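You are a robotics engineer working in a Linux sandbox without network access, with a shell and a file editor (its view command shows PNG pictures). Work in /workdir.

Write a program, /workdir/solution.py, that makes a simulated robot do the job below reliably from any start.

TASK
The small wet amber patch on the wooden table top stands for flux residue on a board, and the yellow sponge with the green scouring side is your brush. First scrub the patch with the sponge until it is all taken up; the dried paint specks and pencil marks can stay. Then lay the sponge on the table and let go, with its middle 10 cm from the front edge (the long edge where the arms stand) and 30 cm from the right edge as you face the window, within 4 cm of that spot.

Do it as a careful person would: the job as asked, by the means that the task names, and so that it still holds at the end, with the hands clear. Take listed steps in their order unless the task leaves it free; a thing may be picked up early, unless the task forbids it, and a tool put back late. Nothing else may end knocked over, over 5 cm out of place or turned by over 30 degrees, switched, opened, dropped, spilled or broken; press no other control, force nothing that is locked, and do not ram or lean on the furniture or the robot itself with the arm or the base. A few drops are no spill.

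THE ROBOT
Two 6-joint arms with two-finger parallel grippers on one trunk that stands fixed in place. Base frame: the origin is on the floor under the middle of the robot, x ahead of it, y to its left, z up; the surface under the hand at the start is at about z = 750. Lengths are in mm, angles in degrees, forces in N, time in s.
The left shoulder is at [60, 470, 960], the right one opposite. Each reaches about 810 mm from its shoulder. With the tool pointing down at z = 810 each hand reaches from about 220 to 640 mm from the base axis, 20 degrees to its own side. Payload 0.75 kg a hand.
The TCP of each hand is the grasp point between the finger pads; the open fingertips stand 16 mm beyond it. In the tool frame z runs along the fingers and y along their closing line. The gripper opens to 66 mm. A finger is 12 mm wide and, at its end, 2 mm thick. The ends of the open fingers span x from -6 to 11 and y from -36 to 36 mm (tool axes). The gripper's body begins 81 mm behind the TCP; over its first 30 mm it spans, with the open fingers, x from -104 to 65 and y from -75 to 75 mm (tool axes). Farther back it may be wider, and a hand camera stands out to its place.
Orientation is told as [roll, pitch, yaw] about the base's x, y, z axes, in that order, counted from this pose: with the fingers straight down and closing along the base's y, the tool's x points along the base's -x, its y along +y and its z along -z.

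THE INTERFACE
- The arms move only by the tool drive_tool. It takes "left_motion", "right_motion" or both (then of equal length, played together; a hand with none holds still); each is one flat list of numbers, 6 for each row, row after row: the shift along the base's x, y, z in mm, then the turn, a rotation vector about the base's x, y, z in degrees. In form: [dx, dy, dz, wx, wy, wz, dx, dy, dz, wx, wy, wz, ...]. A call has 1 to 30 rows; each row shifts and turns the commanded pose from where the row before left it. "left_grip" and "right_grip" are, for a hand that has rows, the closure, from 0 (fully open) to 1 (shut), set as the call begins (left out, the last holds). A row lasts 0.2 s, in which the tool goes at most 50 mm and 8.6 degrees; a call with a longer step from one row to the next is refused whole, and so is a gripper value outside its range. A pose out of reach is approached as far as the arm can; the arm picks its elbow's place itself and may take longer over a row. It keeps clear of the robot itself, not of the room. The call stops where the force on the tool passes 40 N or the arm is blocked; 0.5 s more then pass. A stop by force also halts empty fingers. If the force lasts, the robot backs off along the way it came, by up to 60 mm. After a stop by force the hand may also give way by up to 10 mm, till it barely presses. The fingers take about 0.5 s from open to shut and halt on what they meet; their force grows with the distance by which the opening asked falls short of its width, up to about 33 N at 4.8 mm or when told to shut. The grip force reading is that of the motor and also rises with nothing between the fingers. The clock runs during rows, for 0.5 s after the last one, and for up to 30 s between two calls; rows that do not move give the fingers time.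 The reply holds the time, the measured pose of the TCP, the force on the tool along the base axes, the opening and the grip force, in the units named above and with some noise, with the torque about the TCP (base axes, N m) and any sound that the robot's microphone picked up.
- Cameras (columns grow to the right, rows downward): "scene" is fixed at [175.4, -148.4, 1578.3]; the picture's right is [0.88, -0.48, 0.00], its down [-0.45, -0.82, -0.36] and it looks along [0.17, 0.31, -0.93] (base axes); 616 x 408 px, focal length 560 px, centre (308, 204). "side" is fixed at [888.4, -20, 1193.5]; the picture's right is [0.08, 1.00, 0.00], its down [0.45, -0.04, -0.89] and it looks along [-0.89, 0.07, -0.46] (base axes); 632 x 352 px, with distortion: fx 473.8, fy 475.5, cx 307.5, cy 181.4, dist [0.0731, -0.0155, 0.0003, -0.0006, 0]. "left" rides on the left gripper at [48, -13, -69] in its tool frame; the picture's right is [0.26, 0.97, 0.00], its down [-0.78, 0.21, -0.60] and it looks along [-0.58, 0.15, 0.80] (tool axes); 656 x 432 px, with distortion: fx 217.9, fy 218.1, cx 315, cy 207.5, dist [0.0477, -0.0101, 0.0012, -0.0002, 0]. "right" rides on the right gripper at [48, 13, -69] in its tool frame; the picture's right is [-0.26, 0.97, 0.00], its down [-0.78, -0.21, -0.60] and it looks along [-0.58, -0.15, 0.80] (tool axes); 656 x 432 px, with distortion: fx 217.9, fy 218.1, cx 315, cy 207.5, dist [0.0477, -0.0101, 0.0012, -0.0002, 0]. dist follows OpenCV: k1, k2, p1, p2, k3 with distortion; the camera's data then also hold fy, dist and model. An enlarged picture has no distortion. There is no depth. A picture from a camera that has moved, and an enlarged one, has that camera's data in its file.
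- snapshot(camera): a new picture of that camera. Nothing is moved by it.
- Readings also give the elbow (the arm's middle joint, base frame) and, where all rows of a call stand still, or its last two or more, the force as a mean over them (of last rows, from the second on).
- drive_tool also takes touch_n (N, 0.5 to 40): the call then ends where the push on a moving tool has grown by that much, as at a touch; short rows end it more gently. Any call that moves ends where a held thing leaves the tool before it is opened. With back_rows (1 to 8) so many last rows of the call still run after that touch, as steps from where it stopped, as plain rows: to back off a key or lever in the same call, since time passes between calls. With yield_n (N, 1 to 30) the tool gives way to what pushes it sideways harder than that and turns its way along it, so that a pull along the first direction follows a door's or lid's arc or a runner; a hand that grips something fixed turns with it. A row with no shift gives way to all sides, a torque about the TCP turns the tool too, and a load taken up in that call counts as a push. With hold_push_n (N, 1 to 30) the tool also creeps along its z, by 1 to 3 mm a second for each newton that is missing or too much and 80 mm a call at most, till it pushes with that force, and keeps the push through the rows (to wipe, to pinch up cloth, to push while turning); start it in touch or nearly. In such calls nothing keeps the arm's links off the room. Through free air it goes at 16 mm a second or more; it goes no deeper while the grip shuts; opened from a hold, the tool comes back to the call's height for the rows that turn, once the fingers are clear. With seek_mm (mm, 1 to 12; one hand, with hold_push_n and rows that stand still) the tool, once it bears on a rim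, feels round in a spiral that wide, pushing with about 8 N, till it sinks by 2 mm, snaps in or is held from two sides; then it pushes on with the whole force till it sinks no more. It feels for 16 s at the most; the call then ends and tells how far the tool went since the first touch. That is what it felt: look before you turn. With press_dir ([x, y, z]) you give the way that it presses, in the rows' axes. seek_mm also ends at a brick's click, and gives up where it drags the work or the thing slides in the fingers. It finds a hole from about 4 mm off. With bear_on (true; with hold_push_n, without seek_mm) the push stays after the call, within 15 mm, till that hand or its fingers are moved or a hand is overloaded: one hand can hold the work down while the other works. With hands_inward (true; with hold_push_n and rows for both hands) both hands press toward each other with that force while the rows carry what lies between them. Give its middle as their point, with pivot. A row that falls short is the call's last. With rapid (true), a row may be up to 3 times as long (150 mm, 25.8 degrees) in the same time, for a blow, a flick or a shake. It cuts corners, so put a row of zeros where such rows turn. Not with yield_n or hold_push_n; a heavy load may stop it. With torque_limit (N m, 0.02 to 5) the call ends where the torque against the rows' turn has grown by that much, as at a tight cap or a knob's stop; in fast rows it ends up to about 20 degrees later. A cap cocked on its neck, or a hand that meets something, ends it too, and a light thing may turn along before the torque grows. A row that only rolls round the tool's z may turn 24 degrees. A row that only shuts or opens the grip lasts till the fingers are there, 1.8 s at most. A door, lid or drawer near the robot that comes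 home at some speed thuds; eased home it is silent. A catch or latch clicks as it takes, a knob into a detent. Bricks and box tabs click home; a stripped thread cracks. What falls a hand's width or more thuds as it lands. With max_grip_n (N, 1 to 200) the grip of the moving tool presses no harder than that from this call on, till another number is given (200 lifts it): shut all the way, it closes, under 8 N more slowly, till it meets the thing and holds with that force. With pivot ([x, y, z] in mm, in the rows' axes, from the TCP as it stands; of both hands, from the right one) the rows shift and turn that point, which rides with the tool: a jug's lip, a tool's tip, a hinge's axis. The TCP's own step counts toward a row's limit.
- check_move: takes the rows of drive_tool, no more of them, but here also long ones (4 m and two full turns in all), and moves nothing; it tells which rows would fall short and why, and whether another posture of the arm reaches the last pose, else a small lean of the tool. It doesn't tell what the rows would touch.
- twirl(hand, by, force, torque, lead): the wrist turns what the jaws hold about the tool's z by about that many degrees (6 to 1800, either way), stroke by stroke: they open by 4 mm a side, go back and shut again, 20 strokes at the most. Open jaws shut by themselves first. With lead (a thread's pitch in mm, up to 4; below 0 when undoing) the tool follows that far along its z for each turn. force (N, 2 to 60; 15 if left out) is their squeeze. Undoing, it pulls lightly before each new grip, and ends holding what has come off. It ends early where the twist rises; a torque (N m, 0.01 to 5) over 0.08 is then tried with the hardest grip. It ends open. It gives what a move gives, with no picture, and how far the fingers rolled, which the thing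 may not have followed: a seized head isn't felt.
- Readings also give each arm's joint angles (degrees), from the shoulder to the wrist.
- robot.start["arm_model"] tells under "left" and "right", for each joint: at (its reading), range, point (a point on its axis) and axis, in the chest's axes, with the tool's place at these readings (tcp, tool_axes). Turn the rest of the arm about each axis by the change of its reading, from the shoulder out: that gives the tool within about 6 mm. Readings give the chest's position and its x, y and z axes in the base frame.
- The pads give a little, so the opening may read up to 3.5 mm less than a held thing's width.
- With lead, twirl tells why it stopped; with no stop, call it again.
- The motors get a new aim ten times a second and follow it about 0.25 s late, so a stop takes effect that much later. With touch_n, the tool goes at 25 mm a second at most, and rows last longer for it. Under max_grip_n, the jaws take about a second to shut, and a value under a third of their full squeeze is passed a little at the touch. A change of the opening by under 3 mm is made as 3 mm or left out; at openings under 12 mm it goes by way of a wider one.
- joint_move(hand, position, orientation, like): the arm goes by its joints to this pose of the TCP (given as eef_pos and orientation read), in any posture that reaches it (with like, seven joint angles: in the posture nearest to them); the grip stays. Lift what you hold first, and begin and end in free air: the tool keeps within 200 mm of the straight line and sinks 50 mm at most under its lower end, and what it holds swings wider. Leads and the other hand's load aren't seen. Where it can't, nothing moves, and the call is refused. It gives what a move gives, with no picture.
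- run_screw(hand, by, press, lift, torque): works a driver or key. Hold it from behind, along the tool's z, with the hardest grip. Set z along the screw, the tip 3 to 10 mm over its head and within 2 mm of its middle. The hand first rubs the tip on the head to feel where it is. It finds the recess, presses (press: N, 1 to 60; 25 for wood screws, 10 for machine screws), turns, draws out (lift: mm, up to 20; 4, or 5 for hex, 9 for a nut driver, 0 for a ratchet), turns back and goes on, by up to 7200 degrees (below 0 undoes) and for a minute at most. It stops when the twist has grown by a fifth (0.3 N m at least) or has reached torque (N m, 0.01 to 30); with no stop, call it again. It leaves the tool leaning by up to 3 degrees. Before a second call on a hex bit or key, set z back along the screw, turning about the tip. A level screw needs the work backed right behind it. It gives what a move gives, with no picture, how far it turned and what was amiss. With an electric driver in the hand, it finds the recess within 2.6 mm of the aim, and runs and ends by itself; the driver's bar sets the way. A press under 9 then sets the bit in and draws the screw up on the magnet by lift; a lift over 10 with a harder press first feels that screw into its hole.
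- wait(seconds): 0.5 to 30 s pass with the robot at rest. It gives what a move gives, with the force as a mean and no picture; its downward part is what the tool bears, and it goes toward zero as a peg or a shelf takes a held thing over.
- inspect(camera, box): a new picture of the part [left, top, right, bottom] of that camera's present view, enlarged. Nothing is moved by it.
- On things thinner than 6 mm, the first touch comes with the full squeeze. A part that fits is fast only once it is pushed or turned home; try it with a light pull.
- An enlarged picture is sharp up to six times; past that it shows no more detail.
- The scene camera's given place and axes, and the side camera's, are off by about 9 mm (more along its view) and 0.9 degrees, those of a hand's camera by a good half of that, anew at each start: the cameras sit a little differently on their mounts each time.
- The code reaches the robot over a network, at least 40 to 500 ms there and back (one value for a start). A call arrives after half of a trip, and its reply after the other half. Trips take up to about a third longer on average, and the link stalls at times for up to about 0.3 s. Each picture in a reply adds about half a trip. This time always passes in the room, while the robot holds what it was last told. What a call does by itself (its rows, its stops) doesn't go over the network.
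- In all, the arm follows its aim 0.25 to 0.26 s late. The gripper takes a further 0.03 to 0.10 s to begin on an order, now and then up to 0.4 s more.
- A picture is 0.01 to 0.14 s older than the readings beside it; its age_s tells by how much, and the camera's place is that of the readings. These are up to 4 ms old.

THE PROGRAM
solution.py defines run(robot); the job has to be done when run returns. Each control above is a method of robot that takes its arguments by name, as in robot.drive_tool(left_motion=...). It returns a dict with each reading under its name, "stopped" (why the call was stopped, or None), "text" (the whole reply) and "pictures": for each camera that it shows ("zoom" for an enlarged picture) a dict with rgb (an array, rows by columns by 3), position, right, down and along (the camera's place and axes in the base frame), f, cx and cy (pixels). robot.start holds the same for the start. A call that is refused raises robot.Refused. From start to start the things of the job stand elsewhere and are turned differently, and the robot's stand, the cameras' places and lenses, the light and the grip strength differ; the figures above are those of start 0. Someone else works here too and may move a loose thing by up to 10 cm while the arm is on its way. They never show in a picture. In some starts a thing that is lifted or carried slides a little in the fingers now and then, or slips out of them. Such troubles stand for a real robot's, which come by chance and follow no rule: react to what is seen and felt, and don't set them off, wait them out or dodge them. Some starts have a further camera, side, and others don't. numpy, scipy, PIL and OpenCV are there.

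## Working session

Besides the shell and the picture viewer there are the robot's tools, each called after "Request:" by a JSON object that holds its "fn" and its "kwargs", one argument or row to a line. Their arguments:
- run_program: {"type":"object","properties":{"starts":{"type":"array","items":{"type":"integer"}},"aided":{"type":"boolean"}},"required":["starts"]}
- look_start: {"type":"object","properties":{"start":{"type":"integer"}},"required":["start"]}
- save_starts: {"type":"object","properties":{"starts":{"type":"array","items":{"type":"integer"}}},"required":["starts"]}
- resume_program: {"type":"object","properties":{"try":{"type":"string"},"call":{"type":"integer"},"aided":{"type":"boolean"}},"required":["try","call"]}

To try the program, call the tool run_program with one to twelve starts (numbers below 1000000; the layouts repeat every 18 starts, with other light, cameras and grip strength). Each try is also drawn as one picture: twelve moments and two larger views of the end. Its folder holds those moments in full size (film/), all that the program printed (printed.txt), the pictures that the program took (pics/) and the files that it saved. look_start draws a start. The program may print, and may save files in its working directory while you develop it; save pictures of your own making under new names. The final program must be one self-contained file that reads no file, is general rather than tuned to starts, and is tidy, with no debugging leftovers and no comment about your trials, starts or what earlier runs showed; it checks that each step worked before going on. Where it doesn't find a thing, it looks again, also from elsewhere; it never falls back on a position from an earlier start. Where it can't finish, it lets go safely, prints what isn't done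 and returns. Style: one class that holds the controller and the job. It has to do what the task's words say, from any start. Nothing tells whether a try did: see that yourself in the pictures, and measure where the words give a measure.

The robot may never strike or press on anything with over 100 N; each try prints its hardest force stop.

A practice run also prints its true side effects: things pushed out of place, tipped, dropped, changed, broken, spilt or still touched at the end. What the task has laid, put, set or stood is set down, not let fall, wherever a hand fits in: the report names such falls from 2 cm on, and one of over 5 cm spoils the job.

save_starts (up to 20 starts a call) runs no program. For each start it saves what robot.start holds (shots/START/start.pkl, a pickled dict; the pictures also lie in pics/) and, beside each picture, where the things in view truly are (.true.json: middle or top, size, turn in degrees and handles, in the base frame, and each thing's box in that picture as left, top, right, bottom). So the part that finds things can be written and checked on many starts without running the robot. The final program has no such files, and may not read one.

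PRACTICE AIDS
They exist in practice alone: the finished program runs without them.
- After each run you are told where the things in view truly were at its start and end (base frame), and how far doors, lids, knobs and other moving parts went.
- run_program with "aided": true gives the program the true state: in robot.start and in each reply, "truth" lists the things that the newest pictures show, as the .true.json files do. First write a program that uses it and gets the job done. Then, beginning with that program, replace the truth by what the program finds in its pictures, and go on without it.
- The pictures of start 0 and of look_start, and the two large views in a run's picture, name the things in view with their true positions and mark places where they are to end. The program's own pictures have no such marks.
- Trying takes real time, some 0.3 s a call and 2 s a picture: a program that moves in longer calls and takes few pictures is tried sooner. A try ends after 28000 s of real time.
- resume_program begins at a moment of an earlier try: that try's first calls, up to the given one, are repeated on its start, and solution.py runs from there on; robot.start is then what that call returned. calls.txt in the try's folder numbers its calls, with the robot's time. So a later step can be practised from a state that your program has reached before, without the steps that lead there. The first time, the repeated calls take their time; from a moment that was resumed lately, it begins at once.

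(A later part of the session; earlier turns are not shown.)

```bash
cd /workdir && ls runs | tail -8 && wc -l core.py && cat core.py
```

```text
007_start16
007_start7
008_start10
009_start10
009_start2
012_start0
012_start10
012_start7
743 core.py
"""Scrub the amber patch off the table with the sponge, then lay the sponge on its spot.

Lengths are in mm, angles in degrees, forces in N, all in the robot's base frame.
"""
import cv2
import numpy as np
from scipy.ndimage import median_filter
from scipy.optimize import least_squares
from scipy.spatial.transform import Rotation as Rot

TABLE_Z = 750.0
LENGTH, WIDTH, HEIGHT = 93.5, 63.5, 32.0    # the sponge
FROM_EDGES = np.array([100.0, 300.0])       # where it is to end: from the front and the right edge

SIDE = {"left": 1, "right": -1}
TOOL_DOWN = np.diag([-1.0, 1.0, -1.0])      # the tool's axes at orientation zero
FINGERTIP = np.array([0.0, 33.0, -16.0])    # inner edge of the open left finger, from a level hand's TCP
REACH = 580.0                               # from the shoulder, with the fingers straight down
BETWEEN_HANDS = np.array([315.0, -20.0])    # both hands reach it, clear of the robot's base plate
WORKSPACE = (170.0, -420.0), (640.0, 420.0)
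HOVER_Z, PARK_Z = 900.0, 1000.0

GRIP_DEPTH = 20.5                           # of the fingertips under the sponge's top
LEAN = 15.0                                 # of the hand while its first finger goes down
CARRY_LIFT = 18.0
STROKE = 55.0                               # to either side of the patch
GRIP_N, SCRUB_N, SET_DOWN_N = 9.0, 4.0, 2.0


class Stuck(Exception):
    """A step that did not work however often it was tried."""


class SpongeJob:
    def __init__(self, robot):
        self.robot = robot
        self.state = robot.start
        self.mount_error = {}       # hand -> where its camera truly sits, against the given place
        self.tilt = {hand: np.zeros(3) for hand in SIDE}    # what a level hand reads, in the arm's plane
        self.sponge = None          # its middle, where it last lay
        self.holder = None
        self.grip_z = None          # TCP height at which the held sponge meets the table
        self.grip_width = None
        self.patch = None           # its middle, for the hand that scrubs
        self.patch_in_scene = None  # its corners, for the scene camera
        self.dbg=[] #DEV

    # ---------------------------------------------------------------- moving

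    def pose(self, hand):
        return (np.array(self.state[hand + "_eef_pos"], float),
                Rot.from_euler("xyz", self.state[hand + "_orientation"], degrees=True))

    @staticmethod
    def turned(yaw):
        return Rot.from_euler("z", yaw, degrees=True)

    @staticmethod
    def yaw_of(attitude):
        return attitude.as_euler("xyz", degrees=True)[2]

    @staticmethod
    def from_shoulder(hand, place):
        return np.asarray(place[:2], float) - [60.0, 470.0 * SIDE[hand]]

    def beyond_reach(self, hand, place):
        return np.linalg.norm(self.from_shoulder(hand, place)) - REACH

    def nearest_hand(self, place):
        return min(SIDE, key=lambda hand: self.beyond_reach(hand, place))

    def bearing(self, hand, place):
        x, y = self.from_shoulder(hand, place)
        return np.degrees(np.arctan2(y, x))

    def level(self, hand, place, yaw=0.0):
        """The orientation reading at which the fingers truly point straight down there."""
        tilt = self.turned(self.bearing(hand, place)).apply(self.tilt[hand])
        return Rot.from_rotvec(tilt) * self.turned(yaw)

    def drive(self, hand, rows, grip=None, **options):
        """One call; true if it ran to its end."""
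        options[hand + "_motion"] = [float(v) for v in np.ravel(rows)]
        if grip is not None:
            options[hand + "_grip"] = grip
        self.state = self.robot.drive_tool(**options)
        if self.state["stopped"]: st(self,hand,'STOP') #DEV
        return not self.state["stopped"]

    def shift(self, hand, step, turn=(0, 0, 0), pace=30.0):
        count = int(np.clip(np.ceil(max(np.linalg.norm(step) / pace, np.linalg.norm(turn) / 7.0)), 1, 28))
        return self.drive(hand, [np.r_[step, turn] / count] * count + [np.zeros(6)] * 2)

    def move(self, hand, place, attitude, within=5.0, tries=3, pace=30.0):
        """Go by what is still missing, as the joints' friction eats part of each step."""
        for _ in range(tries):
            here, now = self.pose(hand)
            step, turn = place - here, (attitude * now.inv()).as_rotvec(degrees=True)
            if np.linalg.norm(step * [1, 1, 0.5]) < within and np.linalg.norm(turn) < 1.0 + within / 2:
                break
            if not self.shift(hand, step, turn, pace):
                return False
        return True

    def rise(self, hand, z=HOVER_Z - 30):
        here, attitude = self.pose(hand)
        if here[2] < z - 15:
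            self.move(hand, np.r_[here[:2], z], attitude, within=8.0, tries=2)

    def park(self, hand):
        self.rise(hand)
        self.move(hand, np.array([300.0, 400.0 * SIDE[hand], PARK_Z]), self.turned(0), within=25.0, tries=2, pace=40.0)

    def hover(self, hand, spot, z=HOVER_Z, yaw=0.0):
        """Bring the empty hand over the table, with the other one out of its way."""
        self.park("left" if hand == "right" else "right")
        self.rise(hand)
        away = self.from_shoulder(hand, spot)
        spot = spot[:2] - away / np.linalg.norm(away) * max(self.beyond_reach(hand, spot), 0.0)
        return self.move(hand, np.r_[spot, z], self.level(hand, spot, yaw), within=8.0, tries=2, pace=40.0)

    def is_clear(self, hand, place, attitude):
        """Whether the arm can come straight down to this pose."""
        here, now = self.pose(hand)
        turn = (attitude * now.inv()).as_rotvec(degrees=True)
        rows = [[0, 0, HOVER_Z - here[2], 0, 0, 0], [*(place[:2] - here[:2]), 0, *turn], [0, 0, place[2] - HOVER_Z, 0, 0, 0]]
        reply = self.robot.check_move(**{hand + "_motion": [float(v) for v in np.ravel(rows)]})
        return "every row is in reach" in reply["text"]

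    # ---------------------------------------------------------------- camera geometry

    def look(self, camera, box=None):
        if box is None:
            view = dict(self.robot.snapshot(camera=camera)["pictures"][camera])
        else:
            view = dict(self.robot.inspect(camera=camera, box=box)["pictures"]["zoom"])
        view["axes"] = np.array([view["right"], view["down"], view["along"]], float)
        view["position"] = np.array(view["position"], float)
        if camera in SIDE:
            if camera not in self.mount_error and self.holder != camera:
                self.find_fingertips(camera, view)
            view["position"] += self.pose(camera)[1].apply(TOOL_DOWN @ self.mount_error.get(camera, np.zeros(3)))
        return view

    def search(self, sight):
        """What a look at the whole table shows: from the fixed cameras, or else from the hands."""
        for hand in SIDE:
            self.park(hand)
        for camera in ("scene", "side"):
            found = sight(self.look(camera)) if camera in self.robot.start["pictures"] else None
            if found is not None:
                return found, camera
        for hand, side in SIDE.items():
            for spot in ((330.0, 40.0), (330.0, 220.0), (450.0, 130.0), (250.0, 100.0)):
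                self.hover(hand, np.array(spot) * [1, side], PARK_Z)
                found = sight(self.look(hand))
                if found is not None:
                    return found, hand
        return None, None

    @staticmethod
    def lens(view):
        matrix = np.array([[view["f"], 0, view["cx"]], [0, view.get("fy", view["f"]), view["cy"]], [0, 0, 1.0]])
        return matrix, np.array(view.get("dist", np.zeros(5)), float)

    def slopes(self, view, pixels):
        return cv2.undistortPoints(np.array(pixels, float).reshape(-1, 1, 2), *self.lens(view)).reshape(-1, 2)

    def on_level(self, view, pixels, z):
        slopes = self.slopes(view, pixels)
        rays = np.c_[slopes, np.ones(len(slopes))] @ view["axes"]
        return view["position"] + rays * ((z - view["position"][2]) / np.minimum(rays[:, 2:], -1e-3))

    def project(self, view, points):
        seen = (np.reshape(points, (-1, 3)) - view["position"]) @ view["axes"].T
        x, y = seen[:, :2].T / np.maximum(seen[:, 2], 1e-3)
        matrix, (k1, k2, p1, p2, k3) = self.lens(view)
        r2 = np.minimum(x * x + y * y, 4.0)
        gain = 1 + r2 * (k1 + r2 * (k2 + r2 * k3))
        bent = np.c_[x * gain + 2 * p1 * x * y + p2 * (r2 + 2 * x * x),
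                     y * gain + p1 * (r2 + 2 * y * y) + 2 * p2 * x * y]
        return np.clip(bent * matrix.diagonal()[:2] + matrix[:2, 2], -1e4, 1e4)

    def plan(self, view, low, high, cell, blur):
        """The table top's red, green and blue from above (rows along x), and each cell's x and y."""
        cells = np.stack(np.meshgrid(np.arange(low[0], high[0], cell), np.arange(low[1], high[1], cell),
                                     indexing="ij"), axis=-1)
        points = np.c_[cells.reshape(-1, 2), np.full(cells.size // 2, TABLE_Z)]
        pixels = self.project(view, points).reshape(cells.shape).astype(np.float32)
        top = cv2.remap(view["rgb"], pixels, None, cv2.INTER_LINEAR).astype(np.float32)
        return (*cv2.split(cv2.GaussianBlur(top, (0, 0), blur / cell) + 4), cells)

    @staticmethod
    def square(size):
        return np.ones((size, size), np.uint8)

    def outline(self, field):
        """The rim of the largest area where the field is positive, to a third of a pixel."""
        fine = cv2.resize(field.astype(np.float32), None, fx=3, fy=3, interpolation=cv2.INTER_CUBIC)
        mask = cv2.morphologyEx((fine > 0).astype(np.uint8), cv2.MORPH_OPEN, self.square(5))
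        found = cv2.findContours(mask, cv2.RETR_EXTERNAL, cv2.CHAIN_APPROX_NONE)[0]
        if not found:
            return np.zeros((0, 2))
        return (max(found, key=cv2.contourArea)[:, 0] + 0.5) / 3 - 0.5

    @staticmethod
    def off_silhouette(view, solid, slopes):
        """By how many pixels the sight lines miss the silhouette of a convex solid."""
        seen = (solid - view["position"]) @ view["axes"].T
        flat = seen[:, :2] / np.maximum(seen[:, 2:], 1.0)
        hull = flat[cv2.convexHull((flat * 1000).astype(np.float32), returnPoints=False)[:, 0]]
        edges = np.roll(hull, -1, axis=0) - hull
        normals = edges[:, ::-1] * [1, -1] / (np.linalg.norm(edges, axis=1)[:, None] + 1e-12)
        return (slopes @ normals.T - (hull * normals).sum(1)).max(1) * view["f"]

    def find_fingertips(self, hand, view):
        """Learn where the hand's camera sits from the open fingertips against the table."""
        place, attitude = self.pose(hand)
        tool = attitude.as_matrix() @ TOOL_DOWN
        local = dict(view, position=(view["position"] - place) @ tool, axes=view["axes"] @ tool)
        red, green, _ = cv2.split(cv2.GaussianBlur(view["rgb"].astype(np.float32), (0, 0), 0.7))
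        light = np.maximum(red, green) + 2 * np.maximum(green - red - 8, 0)
        solids, rims, tips = [], [], []
        for side in (-1, 1):
            solids.append(np.array([[x, side * y, 16.0] for x in (8.3, -1.4) for y in (33.0, 34.3)]
                                   + [[x, side * y, -14.0] for x in (14.8, -7.4) for y in (33.0, 46.3)]))
            left, top = np.maximum(self.project(local, solids[-1][0])[0].astype(int) - 60, 0)
            window = light[top:top + 120, left:left + 120]
            rim = self.outline(np.percentile(window, [4, 60]).mean() - window) + [left, top]
            if len(rim) < 50:
                return
            tips.append(rim[np.argmax(rim @ [-0.6 * side, -0.8])])
            rims.append(self.slopes(view, rim[np.linalg.norm(rim - tips[-1], axis=1) < 28][::4]))

        def off_tips(error):
            return (self.project(local, [solid[0] - error for solid in solids]) - tips).ravel()

        def off_rims(error):
            return np.concatenate([self.off_silhouette(local, solid - error, rim) for solid, rim in zip(solids, rims)])

        fit = least_squares(off_rims, least_squares(off_tips, np.zeros(3)).x, loss="soft_l1")
        print('  fingertips',hand,fit.x.round(1),np.sqrt(np.mean(fit.fun ** 2)).round(2)) #DEV
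        if np.sqrt(np.mean(fit.fun ** 2)) < 0.9 and np.abs(fit.x).max() < 22:
            self.mount_error[hand] = fit.x

    # ---------------------------------------------------------------- seeing the sponge

    @staticmethod
    def scouring_pad():
        """Points round the green pad, from the sponge's middle."""
        radius, points = 7.6, []
        for quarter, corner in enumerate([(1, 1), (-1, 1), (-1, -1), (1, -1)]):
            centre = corner * (np.array([LENGTH, WIDTH]) / 2 - radius)
            for angle in np.radians(90 * quarter + np.linspace(0, 90, 6)):
                x, y = centre + radius * np.array([np.cos(angle), np.sin(angle)])
                points += [[x, y, HEIGHT / 2 - 1], [x, y, HEIGHT / 2 - 6]]
        return np.array(points)

    def sight_sponge(self, view):
        """The pad's rough middle and yaw and the sight lines to its free rim, or None."""
        red, green, blue = cv2.split(cv2.GaussianBlur(view["rgb"].astype(np.float32), (0, 0), 0.8))
        mask = ((green > 1.2 * red + 4) & (green > 1.05 * blue + 2)).astype(np.uint8)
        _, labels, stats, _ = cv2.connectedComponentsWithStats(cv2.morphologyEx(mask, cv2.MORPH_OPEN, self.square(3)))
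        for label in 1 + np.argsort(-stats[1:, cv2.CC_STAT_AREA])[:4]:
            seed = labels == label
            level = 0.2 * np.median((green - red)[seed])
            paler = cv2.connectedComponents((seed | (green - red > level) & (green > blue + 2)).astype(np.uint8))[1]
            near = cv2.dilate((paler == paler[seed][0]).astype(np.uint8), self.square(5)) > 0
            rim = self.outline(np.where(near, green - red - level, -level))
            if len(rim) < 100:
                continue
            top = self.on_level(view, rim, TABLE_Z + HEIGHT)[:, :2].astype(np.float32)
            middle, size, angle = cv2.minAreaRect(top)
            if not (0.3 < cv2.contourArea(top) / (LENGTH * WIDTH) < 2.4 and max(size) < 190 and 130 < middle[0] < 680):
                continue
            rows, columns = red.shape
            u, v = np.round(rim).astype(int).clip(0, [columns - 1, rows - 1]).T
            beside = cv2.dilate(red, self.square(7))[v, u]
            free = (u > 2) & (u < columns - 3) & (v > 2) & (v < rows - 3) & (beside > 0.45 * np.percentile(beside, 75))
            if free.mean() > 0.4:
                rim = rim[free]
                return (np.r_[middle, TABLE_Z + HEIGHT / 2], angle + 90 * (size[0] < size[1]),
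                        self.slopes(view, rim[::max(1, len(rim) // 200)]))
        return None

    def measure_sponge(self, hand, view=None, z=None):
        """The sponge's middle and attitude in this hand's readings, or None; given z, it is taken to lie flat."""
        view = view or self.look(hand)
        sighting = self.sight_sponge(view)
< truncated lines 300-446 >
        wood = (warmth > np.percentile(warmth[lit], 60) - 0.17) & (red > 22)
        wood = cv2.morphologyEx(wood.astype(np.uint8), cv2.MORPH_OPEN, self.square(7))
        labels = cv2.connectedComponents(wood)[1]
        table = np.isin(labels, labels[lit & (wood > 0)])
        last = table.argmax(0)
        columns = np.flatnonzero(last > 0)
        rim = cells[last[columns], columns]
        self.dbg=(np.dstack([blue,green,red]),table) #DEV
        support, distance = 60, None
        for slope in np.radians(np.arange(-7.0, 7.1, 0.5)):
            distances = -rim @ [np.cos(slope), np.sin(slope)]
            close = np.abs(distances[:, None] - distances) < 2.0
            if close.size and close.sum(1).max() > support:
                support, distance = close.sum(1).max(), distances[close[close.sum(1).argmax()]].mean()
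                sl=np.degrees(slope) #DEV
        print('  edge',axis,support,distance and round(distance,1),distance and round(sl,1)) #DEV
        return distance

    def survey(self):
        """How far the lying sponge is from the front and the right edge, or None if it is not where it lay."""
        hand = "right"
        self.find_sponge()
        for z in (HOVER_Z, HOVER_Z - 40):
            self.hover(hand, self.sponge, z)
            seen = self.measure_sponge(hand)
            self.sponge = seen and seen[0]
            if seen is None or self.beyond_reach(hand, self.sponge) > 30.0:
                return None
            self.learn_tilt(hand, seen)
        x, y, z = self.sponge
        # The camera looks back toward the robot; for the front edge from so low that it sees under the base plate.
        stands = ([(max(390.0, x + 70), y - 40, 832.0), (max(420.0, x + 90), y - 70, 848.0), (x + 60, y - 30, 900.0)],
                  [(x + 10, y - 160, 950.0), (x - 10, y - 200, 1000.0), (x + 40, y - 120, 1000.0)])
        distances = [None, None]
        for axis in (1, 0):
            for stand in np.array(stands[axis]):
                self.hover(hand, stand, max(stand[2], HOVER_Z), 175.0)
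                self.move(hand, stand, self.level(hand, stand, 175.0))
                view = self.look(hand)
                seen = self.measure_sponge(hand, view, z)
                distances[axis] = seen and self.edge_distance(view, seen, axis)
                if distances[axis] is not None:
                    break
            else:
                return None
        print('SURVEY',self.sponge.round(1),np.round(distances,1)) #DEV
        return np.array(distances)

    # ---------------------------------------------------------------- taking the sponge

    def fetch(self, target):
        """Get the sponge into a hand that reaches the target, passing it over the table if need be."""
        for _ in range(12):
            if self.holds():
                if self.beyond_reach(self.holder, target) < max(0.0, self.beyond_reach(self.nearest_hand(target), target) + 1):
                    return self.holder
                self.lay(BETWEEN_HANDS)
                continue
            self.find_sponge()
            hand = self.nearest_hand(target)
            self.pick(hand if self.beyond_reach(hand, self.sponge) < 0 else self.nearest_hand(self.sponge))
        raise Stuck("the sponge could not be taken")

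    def pick(self, hand):
        print('PICK',hand,self.sponge.round()) #DEV
        self.hover(hand, self.sponge)
        seen = self.measure_sponge(hand)
        if seen is None:
            self.hover(hand, self.sponge - [30.0, 0.0, 0.0], PARK_Z - 30)
            sighting = self.sight_sponge(self.look(hand))
            self.sponge = sighting and sighting[0]
            return
        self.learn_tilt(hand, seen)
        place = self.sponge = seen[0]
        yaw = (self.yaw_of(seen[1]) + 90 + 10 * SIDE[hand]) % 180 - 90 - 10 * SIDE[hand]
        if self.beyond_reach(hand, place) > 8.0:
            if self.nearest_hand(place) == hand:
                self.slide(hand, place)
        elif not self.is_clear(hand, place - [20.0, 0.0, -8.0], self.turned(yaw)):
            self.slide(hand, place)
        elif self.straddle(hand, place, self.level(hand, place, yaw)) or not self.withdraw(hand):
            self.grip(hand)
            if self.holds():
                self.carry(hand, self.pose(hand)[0], self.yaw_of(self.pose(hand)[1]))

    def slide(self, hand, place):
        """Draw a sponge that lies too near the robot or too far from it into the open, by its top."""
        print('SLIDE',hand,place.round()) #DEV
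        away = self.from_shoulder(hand, place) / np.linalg.norm(self.from_shoulder(hand, place))
        pitch = np.arcsin(np.clip((self.beyond_reach(hand, place) + 10.0) / 170.0, 0.0, 0.6))
        way = -away if pitch > 0 else np.array([1.0, 0.0])
        attitude = (Rot.from_rotvec(pitch * np.r_[away[1], -away[0], 0.0])
                    * self.level(hand, place, self.bearing(hand, place) if pitch > 0 else 0.0))
        on_top = place + [0.0, 0.0, HEIGHT / 2] - attitude.apply(FINGERTIP * [1, 0, 1])
        self.drive(hand, np.zeros((3, 6)), grip=0.6)
        if (self.move(hand, on_top + [0, 0, 40], attitude, within=3.0)
                and self.move(hand, on_top - [0, 0, 7], attitude, within=2.0, pace=8.0)):
            st(self,hand,'on top'); self.look(hand) #DEV
            self.shift(hand, np.r_[60.0 * way, 0.0], pace=8.0)
            st(self,hand,'drawn'); self.look(hand) #DEV
            self.sponge = place + np.r_[50.0 * way, 0.0]
        self.rise(hand)
        self.drive(hand, np.zeros((3, 6)), grip=0.0)

    def straddle(self, hand, place, attitude):
        """Get the open fingers down past the sponge's long sides.

        They clear it by less than the arm can be steered, so the hand leans, nudges
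        the sponge with its lower finger and rights itself round that fingertip.
        """
        side = -1 if attitude.apply([0, 1, 0])[:2] @ self.from_shoulder(hand, place) > 0 else 1

        def put_fingertip(gap, depth, lean, within, tries, pace):
            leaning = attitude * Rot.from_euler("x", -side * lean, degrees=True)
            tip = place + attitude.apply([0.0, side * (WIDTH / 2 + gap), HEIGHT / 2 - depth])
            return self.move(hand, tip - leaning.apply(FINGERTIP * [1, side, 1]), leaning, within, tries, pace)

        for depth, lean in ((-60.0, 0.0), (-14.0, LEAN)):
            for _ in range(3):
                seen = put_fingertip(9.0, depth, lean, 4.0, 3, 15.0) and self.measure_sponge(hand)
                if not seen:
                    return False
                moved = np.linalg.norm(seen[0] - place)
                place, attitude = seen
                self.sponge = place
                if moved > 25.0 or not self.lies_flat(hand, seen):
                    return False
                if moved < 8.0:
                    break
            else:
                return False
        self.learn_tilt(hand, seen)
        if not (hand in self.mount_error and put_fingertip(9.0, 11.0, LEAN, 1.5, 4, 8.0)
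                and put_fingertip(-2.0, 11.0, LEAN, 2.0, 3, 5.0) and put_fingertip(-5.0, 11.0, 0.0, 3.0, 1, 1.5)):
            return False
        here, now = self.pose(hand)
        up = attitude.apply([0.0, 0.0, 1.0])
        seen = (self.move(hand, here + up * (HEIGHT - GRIP_DEPTH - (here - place) @ up), now, 1.5, 2, 4.0)
                and self.measure_sponge(hand))
        if not seen:
            return False
        self.sponge = seen[0]
        here, now = self.pose(hand)
        off = now.inv().apply(seen[0] - here) + [0.0, 0.0, HEIGHT - GRIP_DEPTH]
        return bool(np.all(np.abs(off) < [14.0, 4.0, 5.0]) and self.lies_flat(hand, seen))

    def grip(self, hand):
        self.drive(hand, np.zeros((6, 6)), grip=1.0, max_grip_n=GRIP_N)
        self.drive(hand, np.zeros((10, 6)))
        self.holder = hand
        self.grip_z = self.pose(hand)[0][2]
        self.grip_width = self.state[hand + "_gripper_width"]
        st(self,hand,'gripped') #DEV

    def holds(self):
        """Whether the sponge sits well between the fingers; if it does not, they let go low down and rise."""
        hand = self.holder
        if hand and not max(20.0, 0.65 * self.grip_width) < self.state[hand + "_gripper_width"] < 62.0:
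            print("The sponge has slipped; taking it up anew.")
            st(self,hand,'slipped') #DEV
            here, attitude = self.pose(hand)
            if self.state[hand + "_gripper_width"] > 5.0:
                self.move(hand, np.r_[here[:2], self.grip_z + 8.0], attitude, within=2.0, pace=8.0)
            self.drive(hand, np.zeros((6, 6)), grip=0.0)
            self.holder, self.sponge = None, np.r_[here[:2], TABLE_Z + HEIGHT / 2]
            if not self.withdraw(hand):
                self.grip(hand)
        return self.holder is not None

    # ---------------------------------------------------------------- using it and laying it down

    def carry(self, hand, spot, yaw=0.0):
        there = self.move(hand, np.r_[spot[:2], self.grip_z + CARRY_LIFT], self.level(hand, spot, yaw), 4.0, pace=20.0)
        st(self,hand,'carried') #DEV
        return self.holds() and there

    def touch_down(self, hand, spot, yaw, push):
        if not self.carry(hand, spot, yaw):
            return False
        self.move(hand, np.r_[spot[:2], self.grip_z + 6.0], self.level(hand, spot, yaw), 3.0, pace=10.0)
        down = self.holds() and self.drive(hand, np.zeros((10, 6)), hold_push_n=push)
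        st(self,hand,'down') #DEV
        return self.holds() and down

    def scrub(self, hand, spot):
        """Rub to and fro over the spot in three lanes; true if all were run."""
        if not self.touch_down(hand, spot, 0.0, SCRUB_N):
            return False
        stroke = [[0, way * STROKE / 3, 0, 0, 0, 0] for way in [1] * 3 + [-1] * 6 + [1] * 3]
        for lane in (0.0, -15.0, 15.0, 0.0):
            across = np.clip(spot[0] + lane - self.pose(hand)[0][0], -35.0, 35.0)
            done = self.drive(hand, [[across, 0, 0, 0, 0, 0]] + stroke * 2, hold_push_n=SCRUB_N)
            st(self,hand,'scrubbed') #DEV
            if not self.holds():
                return False
            if not done or self.pose(hand)[0][2] < self.grip_z - (HEIGHT - GRIP_DEPTH):
                print("The sponge has ridden up between the fingers; taking it up anew.")
                self.carry(hand, self.pose(hand)[0])
                self.lay(BETWEEN_HANDS)
                return False
        return self.carry(hand, self.pose(hand)[0])

    def lay(self, spot):
        """Set the sponge down and leave it, with the fingers closing across the arm's plane.

        The joints' slack moves a rising hand within that plane, so it can't brush the sponge then.
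        """
        hand = self.holder
        if hand is None:
            return False
        for ahead, askew in ((0, 0), (6, 0), (12, 0), (18, 0), (18, 15), (18, 30), (12, 45), (0, 70)):
            there = spot[:2] + [ahead, 0.0]
            yaw = self.bearing(hand, there) + askew * SIDE[hand]
            if self.is_clear(hand, np.r_[there, self.grip_z - 5.0], self.level(hand, there, yaw)):
                break
        print('LAY',hand,spot.round(),ahead,askew) #DEV
        if not self.touch_down(hand, there, yaw, SET_DOWN_N):
            return False
        rest, attitude = self.pose(hand)
        for _ in range(10):
            here, now = self.pose(hand)
            if here[2] > rest[2] + 1.0:
                break
            self.shift(hand, np.r_[rest[:2] - here[:2], 4.0], (attitude * now.inv()).as_rotvec(degrees=True))
        st(self,hand,'slack') #DEV
        self.drive(hand, np.zeros((6, 6)), grip=0.0)
        self.holder, self.sponge = None, np.r_[rest[:2], TABLE_Z + HEIGHT / 2]
        self.measure_sponge(hand) #DEV
        if not self.withdraw(hand):
            self.grip(hand)
        return self.holder is None

    def withdraw(self, hand):
        """Raise the open hand; if the sponge comes along, bring it back down and return false."""
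        low, attitude = self.pose(hand)
        if low[2] < TABLE_Z + HEIGHT + 22.0:
            self.move(hand, low + [0.0, 0.0, 34.0], attitude, within=6.0, tries=2, pace=7.0)
            seen = self.measure_sponge(hand)
            if seen:
                here, now = self.pose(hand)
                off = now.inv().apply(seen[0] - here)
                caught = off[2] > -26.0 or not self.lies_flat(hand, seen)
                if caught and np.all(np.abs(off[:2]) < [35.0, 14.0]):
                    print("The sponge clings to the fingers; setting it down again.")
                    self.move(hand, low, attitude, within=2.0, pace=7.0)
                    return False
                self.sponge = seen[0]
        self.rise(hand)
        return True

    # ---------------------------------------------------------------- the job

    def clean(self):
        self.find_patch()
        aside = np.zeros(2)
        for _ in range(8):
            hand = self.fetch(self.patch)
            if not self.scrub(hand, self.patch + aside):
                continue
            left = self.look_for_residue(hand)
            if left is not None:
                if len(left) == 0:
                    return
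                aside = np.clip(left.mean(0), -15.0, 15.0)
        raise Stuck("the patch could not be seen to be all gone")

    def put_away(self):
        target, miss = BETWEEN_HANDS, np.inf
        for attempt in range(8):
            if self.holds() and not self.lay(target):
                continue
            distances = self.survey()
            if distances is None:
                miss, target = np.inf, BETWEEN_HANDS
            else:
                miss, target = np.linalg.norm(distances - FROM_EDGES), self.sponge[:2] + FROM_EDGES - distances
            if miss < (15.0 if attempt == 0 else 24.0):
                print("The sponge lies %.0f mm from the front edge and %.0f mm from the right edge." % tuple(distances))
                return
            if attempt < 7:
                self.fetch(target)
        raise Stuck("the sponge could not be seen to lie on its spot")

    def finish(self):
        """Leave the sponge on the table and the hands clear of it."""
        for _ in range(3):
            if self.holds():
                self.lay(self.pose(self.holder)[0])
        if self.holder:
            self.drive(self.holder, np.zeros((6, 6)), grip=0.0)
            self.holder = None
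        for hand in SIDE:
            self.park(hand)

    def run(self):
        undone = []
        for step, name in ((self.clean, "scrubbing the patch away"), (self.put_away, "laying the sponge on its spot")):
            try:
                step()
            except (Stuck, self.robot.Refused) as trouble:
                undone.append("%s (%s)" % (name, trouble))
        self.finish()
        print("Not done: " + "; ".join(undone) if undone else "Done: the patch is gone and the sponge is on its spot.")


def run(robot):
    SpongeJob(robot).run()
```

```bash
cd /workdir && cat brief.py build.sh devcommon.py sheet.py
```

```text
import sys,re
for f in sys.argv[1:]:
    print('#####',f); L=open(f).read().split('\n'); out=[]
    for i,l in enumerate(L):
        if ' sponge [' in l and 'in hand' in l:
            h=[float(x) for x in re.search(r'in hand \[([^\]]*)\]',l).group(1).split()]
            a=[float(x) for x in l[l.rindex('[')+1:-1].split()]; rms=float(re.search(r'rms (\S+)',l)[1])
            if h[2]<-48 and rms<1: continue
            out.append('<%.0f %.1f %.0f|%.0f %.0f %.0f|%.1f>'%(*h,*a,rms)); continue
        m=re.match(r'(\w+) ([\d.]+) \[.*?, ([\d.]+)\] \[.*\] F .* w (\S+) \S+ (.*)',l)
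        if m: out.append(f'{m[1][:5]} {float(m[3]):.0f}/{float(m[4]):.0f}'+('' if m[5]=='None' else ' !'+m[5][:80])); continue
        l=re.sub(r'\s+',' ',l.strip())
        out.append(('\n' if re.match('PICK|LAY|SURVEY|SLIDE|Not|Done|The|Trace',l) else '')+l[:150])
    print('; '.join(out))
#!/bin/bash
# dev build: keeps the debug prints; "final" strips them
cd /workdir
if [ "$1" = final ]; then grep -v '#DEV$' core.py > solution.py; else cat core.py devcommon.py $1 > solution.py; fi
python3 -c "import solution"

np.set_printoptions(suppress=True,linewidth=200)
def truth(j):
    o=j.robot.snapshot(camera='scene')
    t=[t for t in o.get('truth',[]) if t['name']=='sponge']
    if t: print('   TRUE',t[0]['centre'],t[0].get('corners'),t[0].get('top_z'))
def st(j,h,tag):
    s=j.state; print(tag,s['clock'],s[h+'_eef_pos'],s[h+'_orientation'],'F',s[h+'_ft_force'],'w',s[h+'_gripper_width'],s[h+'_grip_force'],s['stopped'])
def rep(j,h,tag,f):
    p,R=j.pose(h); print(tag,'sponge',f[0].round(1),f[1].as_euler('xyz',degrees=True).round(1),'rms',round(f[2],2),'free',round(f[4],2),'in hand',R.inv().apply(f[0]-p).round(1),(R.inv()*f[1]).as_euler('xyz',degrees=True).round(1))
import cv2,numpy as np,sys,glob
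def sheet(fs,cols=3,w=560,out='/workdir/v/a.png'):
    h=int(w*0.66); ims=[]
    for f in fs:
        im=cv2.resize(cv2.imread(f),(w,h),interpolation=cv2.INTER_AREA); cv2.putText(im,'/'.join(f.split('/')[-3::2]),(4,h-6),0,.5,(0,0,255),1); ims.append(im)
    while len(ims)%cols: ims.append(ims[0]*0)
    cv2.imwrite(out,np.vstack([np.hstack(ims[i:i+cols]) for i in range(0,len(ims),cols)]))
if __name__=='__main__': sheet(sys.argv[3:],int(sys.argv[1]),int(sys.argv[2]))
```

```bash
cd /workdir && sed -n 296,450p core.py
```

```text
            middle[2], free[2:5] = z, 0.0
        now, pad = self.yaw_of(self.pose(hand)[1]), self.scouring_pad()
        start = self.level(hand, middle, now + (yaw - now + 90) % 180 - 90)

        def placed(x):
            return middle + (x * free)[:3], Rot.from_rotvec((x * free)[3:], degrees=True) * start

        def misfit(x):
            place, attitude = placed(x)
            return np.r_[self.off_silhouette(view, attitude.apply(pad) + place, slopes), x[2] / 15, x[3:5] / 5]

        fit = least_squares(misfit, np.zeros(6), loss="soft_l1")
        p,R=self.pose(hand); f=placed(fit.x); print('  ',hand,self.state['clock'],'sponge',f[0].round(1),f[1].as_euler('xyz',degrees=True).round(1),'rms',np.sqrt(np.mean(fit.fun ** 2)).round(2),'in hand',R.inv().apply(f[0]-p).round(1),(R.inv()*f[1]).as_euler('xyz',degrees=True).round(1)) #DEV
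        if np.sqrt(np.mean(fit.fun ** 2)) > (1.2 if z is None else 3.0):
            return None
        return placed(fit.x)

    def lies_flat(self, hand, seen):
        return seen[1].apply([0, 0, 1]) @ self.level(hand, seen[0]).apply([0, 0, 1]) > np.cos(np.radians(6.0))

    def learn_tilt(self, hand, seen):
        place, attitude = seen
        tilt = (attitude * self.turned(-self.yaw_of(attitude))).as_rotvec()
        if np.linalg.norm(tilt) < np.radians(10.0):
            self.tilt[hand] = self.turned(-self.bearing(hand, place)).apply(tilt)

    def find_sponge(self):
        if self.sponge is None:
            sighting, _ = self.search(self.sight_sponge)
            if sighting is None:
                raise Stuck("the sponge is nowhere to be seen")
            self.sponge = sighting[0]

    # ---------------------------------------------------------------- seeing the patch

    def sight_patch(self, view, low=WORKSPACE[0], high=WORKSPACE[1]):
        """The corners of the box round the amber area that lies on open wood, or None."""
        cell = 1.5
        red, green, blue, cells = self.plan(view, low, high, cell, 1.5)
        colour = np.log(np.dstack([green / blue, red / green, red]))
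        wood = (red > 1.16 * blue) & (red > green) & (red > 50)
        if not wood.any():
            return None
        wood &= np.all(np.abs(colour - np.median(colour[wood], axis=0)) < [0.14, 0.14, 0.7], axis=2)
        weight = cv2.GaussianBlur(wood.astype(np.float32), (0, 0), 12.0)[..., None]
        around = cv2.GaussianBlur(colour * wood[..., None], (0, 0), 12.0) / (weight + 1e-6)
        yellower, redder, lighter = cv2.split(colour - around)
        amber = ((yellower > 0.13) & (yellower < 0.6) & (redder > -0.02) & (redder < 0.06 + 0.6 * yellower)
                 & (lighter < 0.03) & (lighter > -0.55))
        mask = cv2.morphologyEx(amber.astype(np.uint8), cv2.MORPH_OPEN, self.square(3))
        _, labels, stats, _ = cv2.connectedComponentsWithStats(cv2.morphologyEx(mask, cv2.MORPH_CLOSE, self.square(7)))
        for label in 1 + np.argsort(-stats[1:, cv2.CC_STAT_AREA]):
            area, span = stats[label, cv2.CC_STAT_AREA] * cell ** 2, stats[label, 2:4].max() * cell
            if 300 < area < 3500 and span < 90:
                blob = (labels == label).astype(np.uint8)
                ring = cv2.dilate(blob, self.square(19)) > cv2.dilate(blob, self.square(7))
                if (wood & ~amber)[ring].mean() > 0.78:
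                    print('  patch',cells[blob>0].mean(0).round(),np.ptp(cells[blob>0],axis=0),area) #DEV
                    return np.array([cells[blob > 0].min(0), cells[blob > 0].max(0)])
        return None

    def find_patch(self):
        """Find the patch from afar, then fix it in the readings of the hand that will scrub it."""
        corners, camera = self.search(self.sight_patch)
        if corners is None:
            raise Stuck("the patch is nowhere to be seen")
        if camera == "scene":
            self.patch_in_scene = corners
        self.patch = corners.mean(0)
        hand, best = self.nearest_hand(self.patch), 0.0
        for aside, z in (((0, 0), 920.0), ((0, 0), 850.0), ((25, 0), 850.0), ((0, 40), 880.0), ((-30, -30), 900.0)):
            self.hover(hand, self.patch + aside, z)
            close = self.sight_patch(self.look(hand), self.patch - 120, self.patch + 120)
            if close is None:
                continue
            share = min(np.prod(close[1] - close[0]) / np.prod(corners[1] - corners[0]), 1.0)
            if share > best - 0.15:
                self.patch, best = close.mean(0), share
                if share > 0.75 and z < 900:
                    break

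    def residue(self, view, corners):
        """The cells within the corners that are still amber or wet; None if the view of them is not free."""
        cell, margin = 0.75, 28.0
        red, green, blue, cells = self.plan(view, corners[0] - margin, corners[1] + margin, cell, 1.0)
        inside = np.all((cells > corners[0] - 12) & (cells < corners[1] + 12), axis=2)
        if np.mean((red > 1.1 * blue) & (red > 0.95 * green) & (red > 0.6 * np.percentile(red, 90))) < 0.95:
            return None
        yellower, redder, lighter = (field - median_filter(field, size=(3, 51))     # along the wood's grain
                                     for field in np.log([green / blue, red / green, green]))
        noise = 1.5 * np.median(np.abs(yellower))
        amber = (yellower > max(0.035, 5 * noise)) & (redder > -0.005)
        paint = cv2.dilate((np.abs(redder) > max(0.018, 4 * noise)).astype(np.uint8), self.square(5)) > 0
        film = ((lighter < -0.035) & ~paint) | (lighter > 0.07)
        film = cv2.morphologyEx(film.astype(np.uint8), cv2.MORPH_OPEN, self.square(3)) > 0
        print('  residue noise %.4f amber %d film %d maxyellow %.3f'%(noise,(amber&inside).sum(),(film&inside).sum(),yellower[inside].max())) #DEV
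        if (amber & inside).sum() * cell ** 2 < 3.0 and (film & inside).sum() * cell ** 2 < 20.0:
            return np.zeros((0, 2))
        return cells[(amber | film) & inside]

    def look_for_residue(self, hand):
        """Where, from the patch's middle, something is left (no rows if nothing is); None if it can't be seen."""
        if self.patch_in_scene is not None:
            middle = self.patch_in_scene.mean(0)
            for aside in ((-30.0, 190.0), (-40.0, 300.0)):
                if not self.carry(hand, self.patch + np.array(aside) * [1, SIDE[hand]]):
                    return None
                scene = self.robot.start["pictures"]["scene"]
                size = np.array(scene["rgb"].shape[1::-1])
                at = self.project(self.look("scene"), np.r_[middle, TABLE_Z])[0]
                corner = np.clip(at - size / 8, 0, size - size // 4).astype(int)
                left = self.residue(self.look("scene", [*corner.tolist(), *(corner + size // 4).tolist()]), self.patch_in_scene)
                if left is not None:
                    return left - middle
        for aside in ((25.0, -125.0), (-130.0, 0.0)):
            if not self.carry(hand, self.patch + np.array(aside) * [1, SIDE[hand]]):
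                return None
            left = self.residue(self.look(hand), self.patch + [[-22.0], [22.0]])
            if left is not None:
                return left - self.patch
        return None

    # ---------------------------------------------------------------- seeing the table's edges

    def edge_distance(self, view, seen, axis):
        """How far the table goes on from the sponge's middle, down the x or y axis; None if no edge shows.

        Sponge and edge are in one picture, so the errors of the arm's readings all but drop out.
        """
        place, attitude = seen
        righting = self.turned(self.yaw_of(attitude)) * attitude.inv()
        view = dict(view, axes=righting.apply(view["axes"]),
                    position=righting.apply(view["position"] - place) + [0, 0, TABLE_Z + HEIGHT / 2])
        low, high = np.full(2, -180.0), np.full(2, 180.0)
        low[axis], high[axis] = -FROM_EDGES[axis] - 220.0, 60.0
        red, green, blue, cells = (np.moveaxis(field, axis, 0) for field in self.plan(view, low, high, 1.0, 1.2))
        cells = np.roll(cells, axis, axis=2)
        warmth = np.log(red / blue)
        lit = (red > 70) & (red > green) & (cells[..., 0] > -0.5 * FROM_EDGES[axis])
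        if lit.sum() < 2000:
            return None
        wood = (warmth > np.percentile(warmth[lit], 60) - 0.17) & (red > 22)
        wood = cv2.morphologyEx(wood.astype(np.uint8), cv2.MORPH_OPEN, self.square(7))
        labels = cv2.connectedComponents(wood)[1]
        table = np.isin(labels, labels[lit & (wood > 0)])
        last = table.argmax(0)
        columns = np.flatnonzero(last > 0)
        rim = cells[last[columns], columns]
        self.dbg=(np.dstack([blue,green,red]),table) #DEV
        support, distance = 60, None
        for slope in np.radians(np.arange(-7.0, 7.1, 0.5)):
            distances = -rim @ [np.cos(slope), np.sin(slope)]
            close = np.abs(distances[:, None] - distances) < 2.0
            if close.size and close.sum(1).max() > support:
                support, distance = close.sum(1).max(), distances[close[close.sum(1).argmax()]].mean()
```

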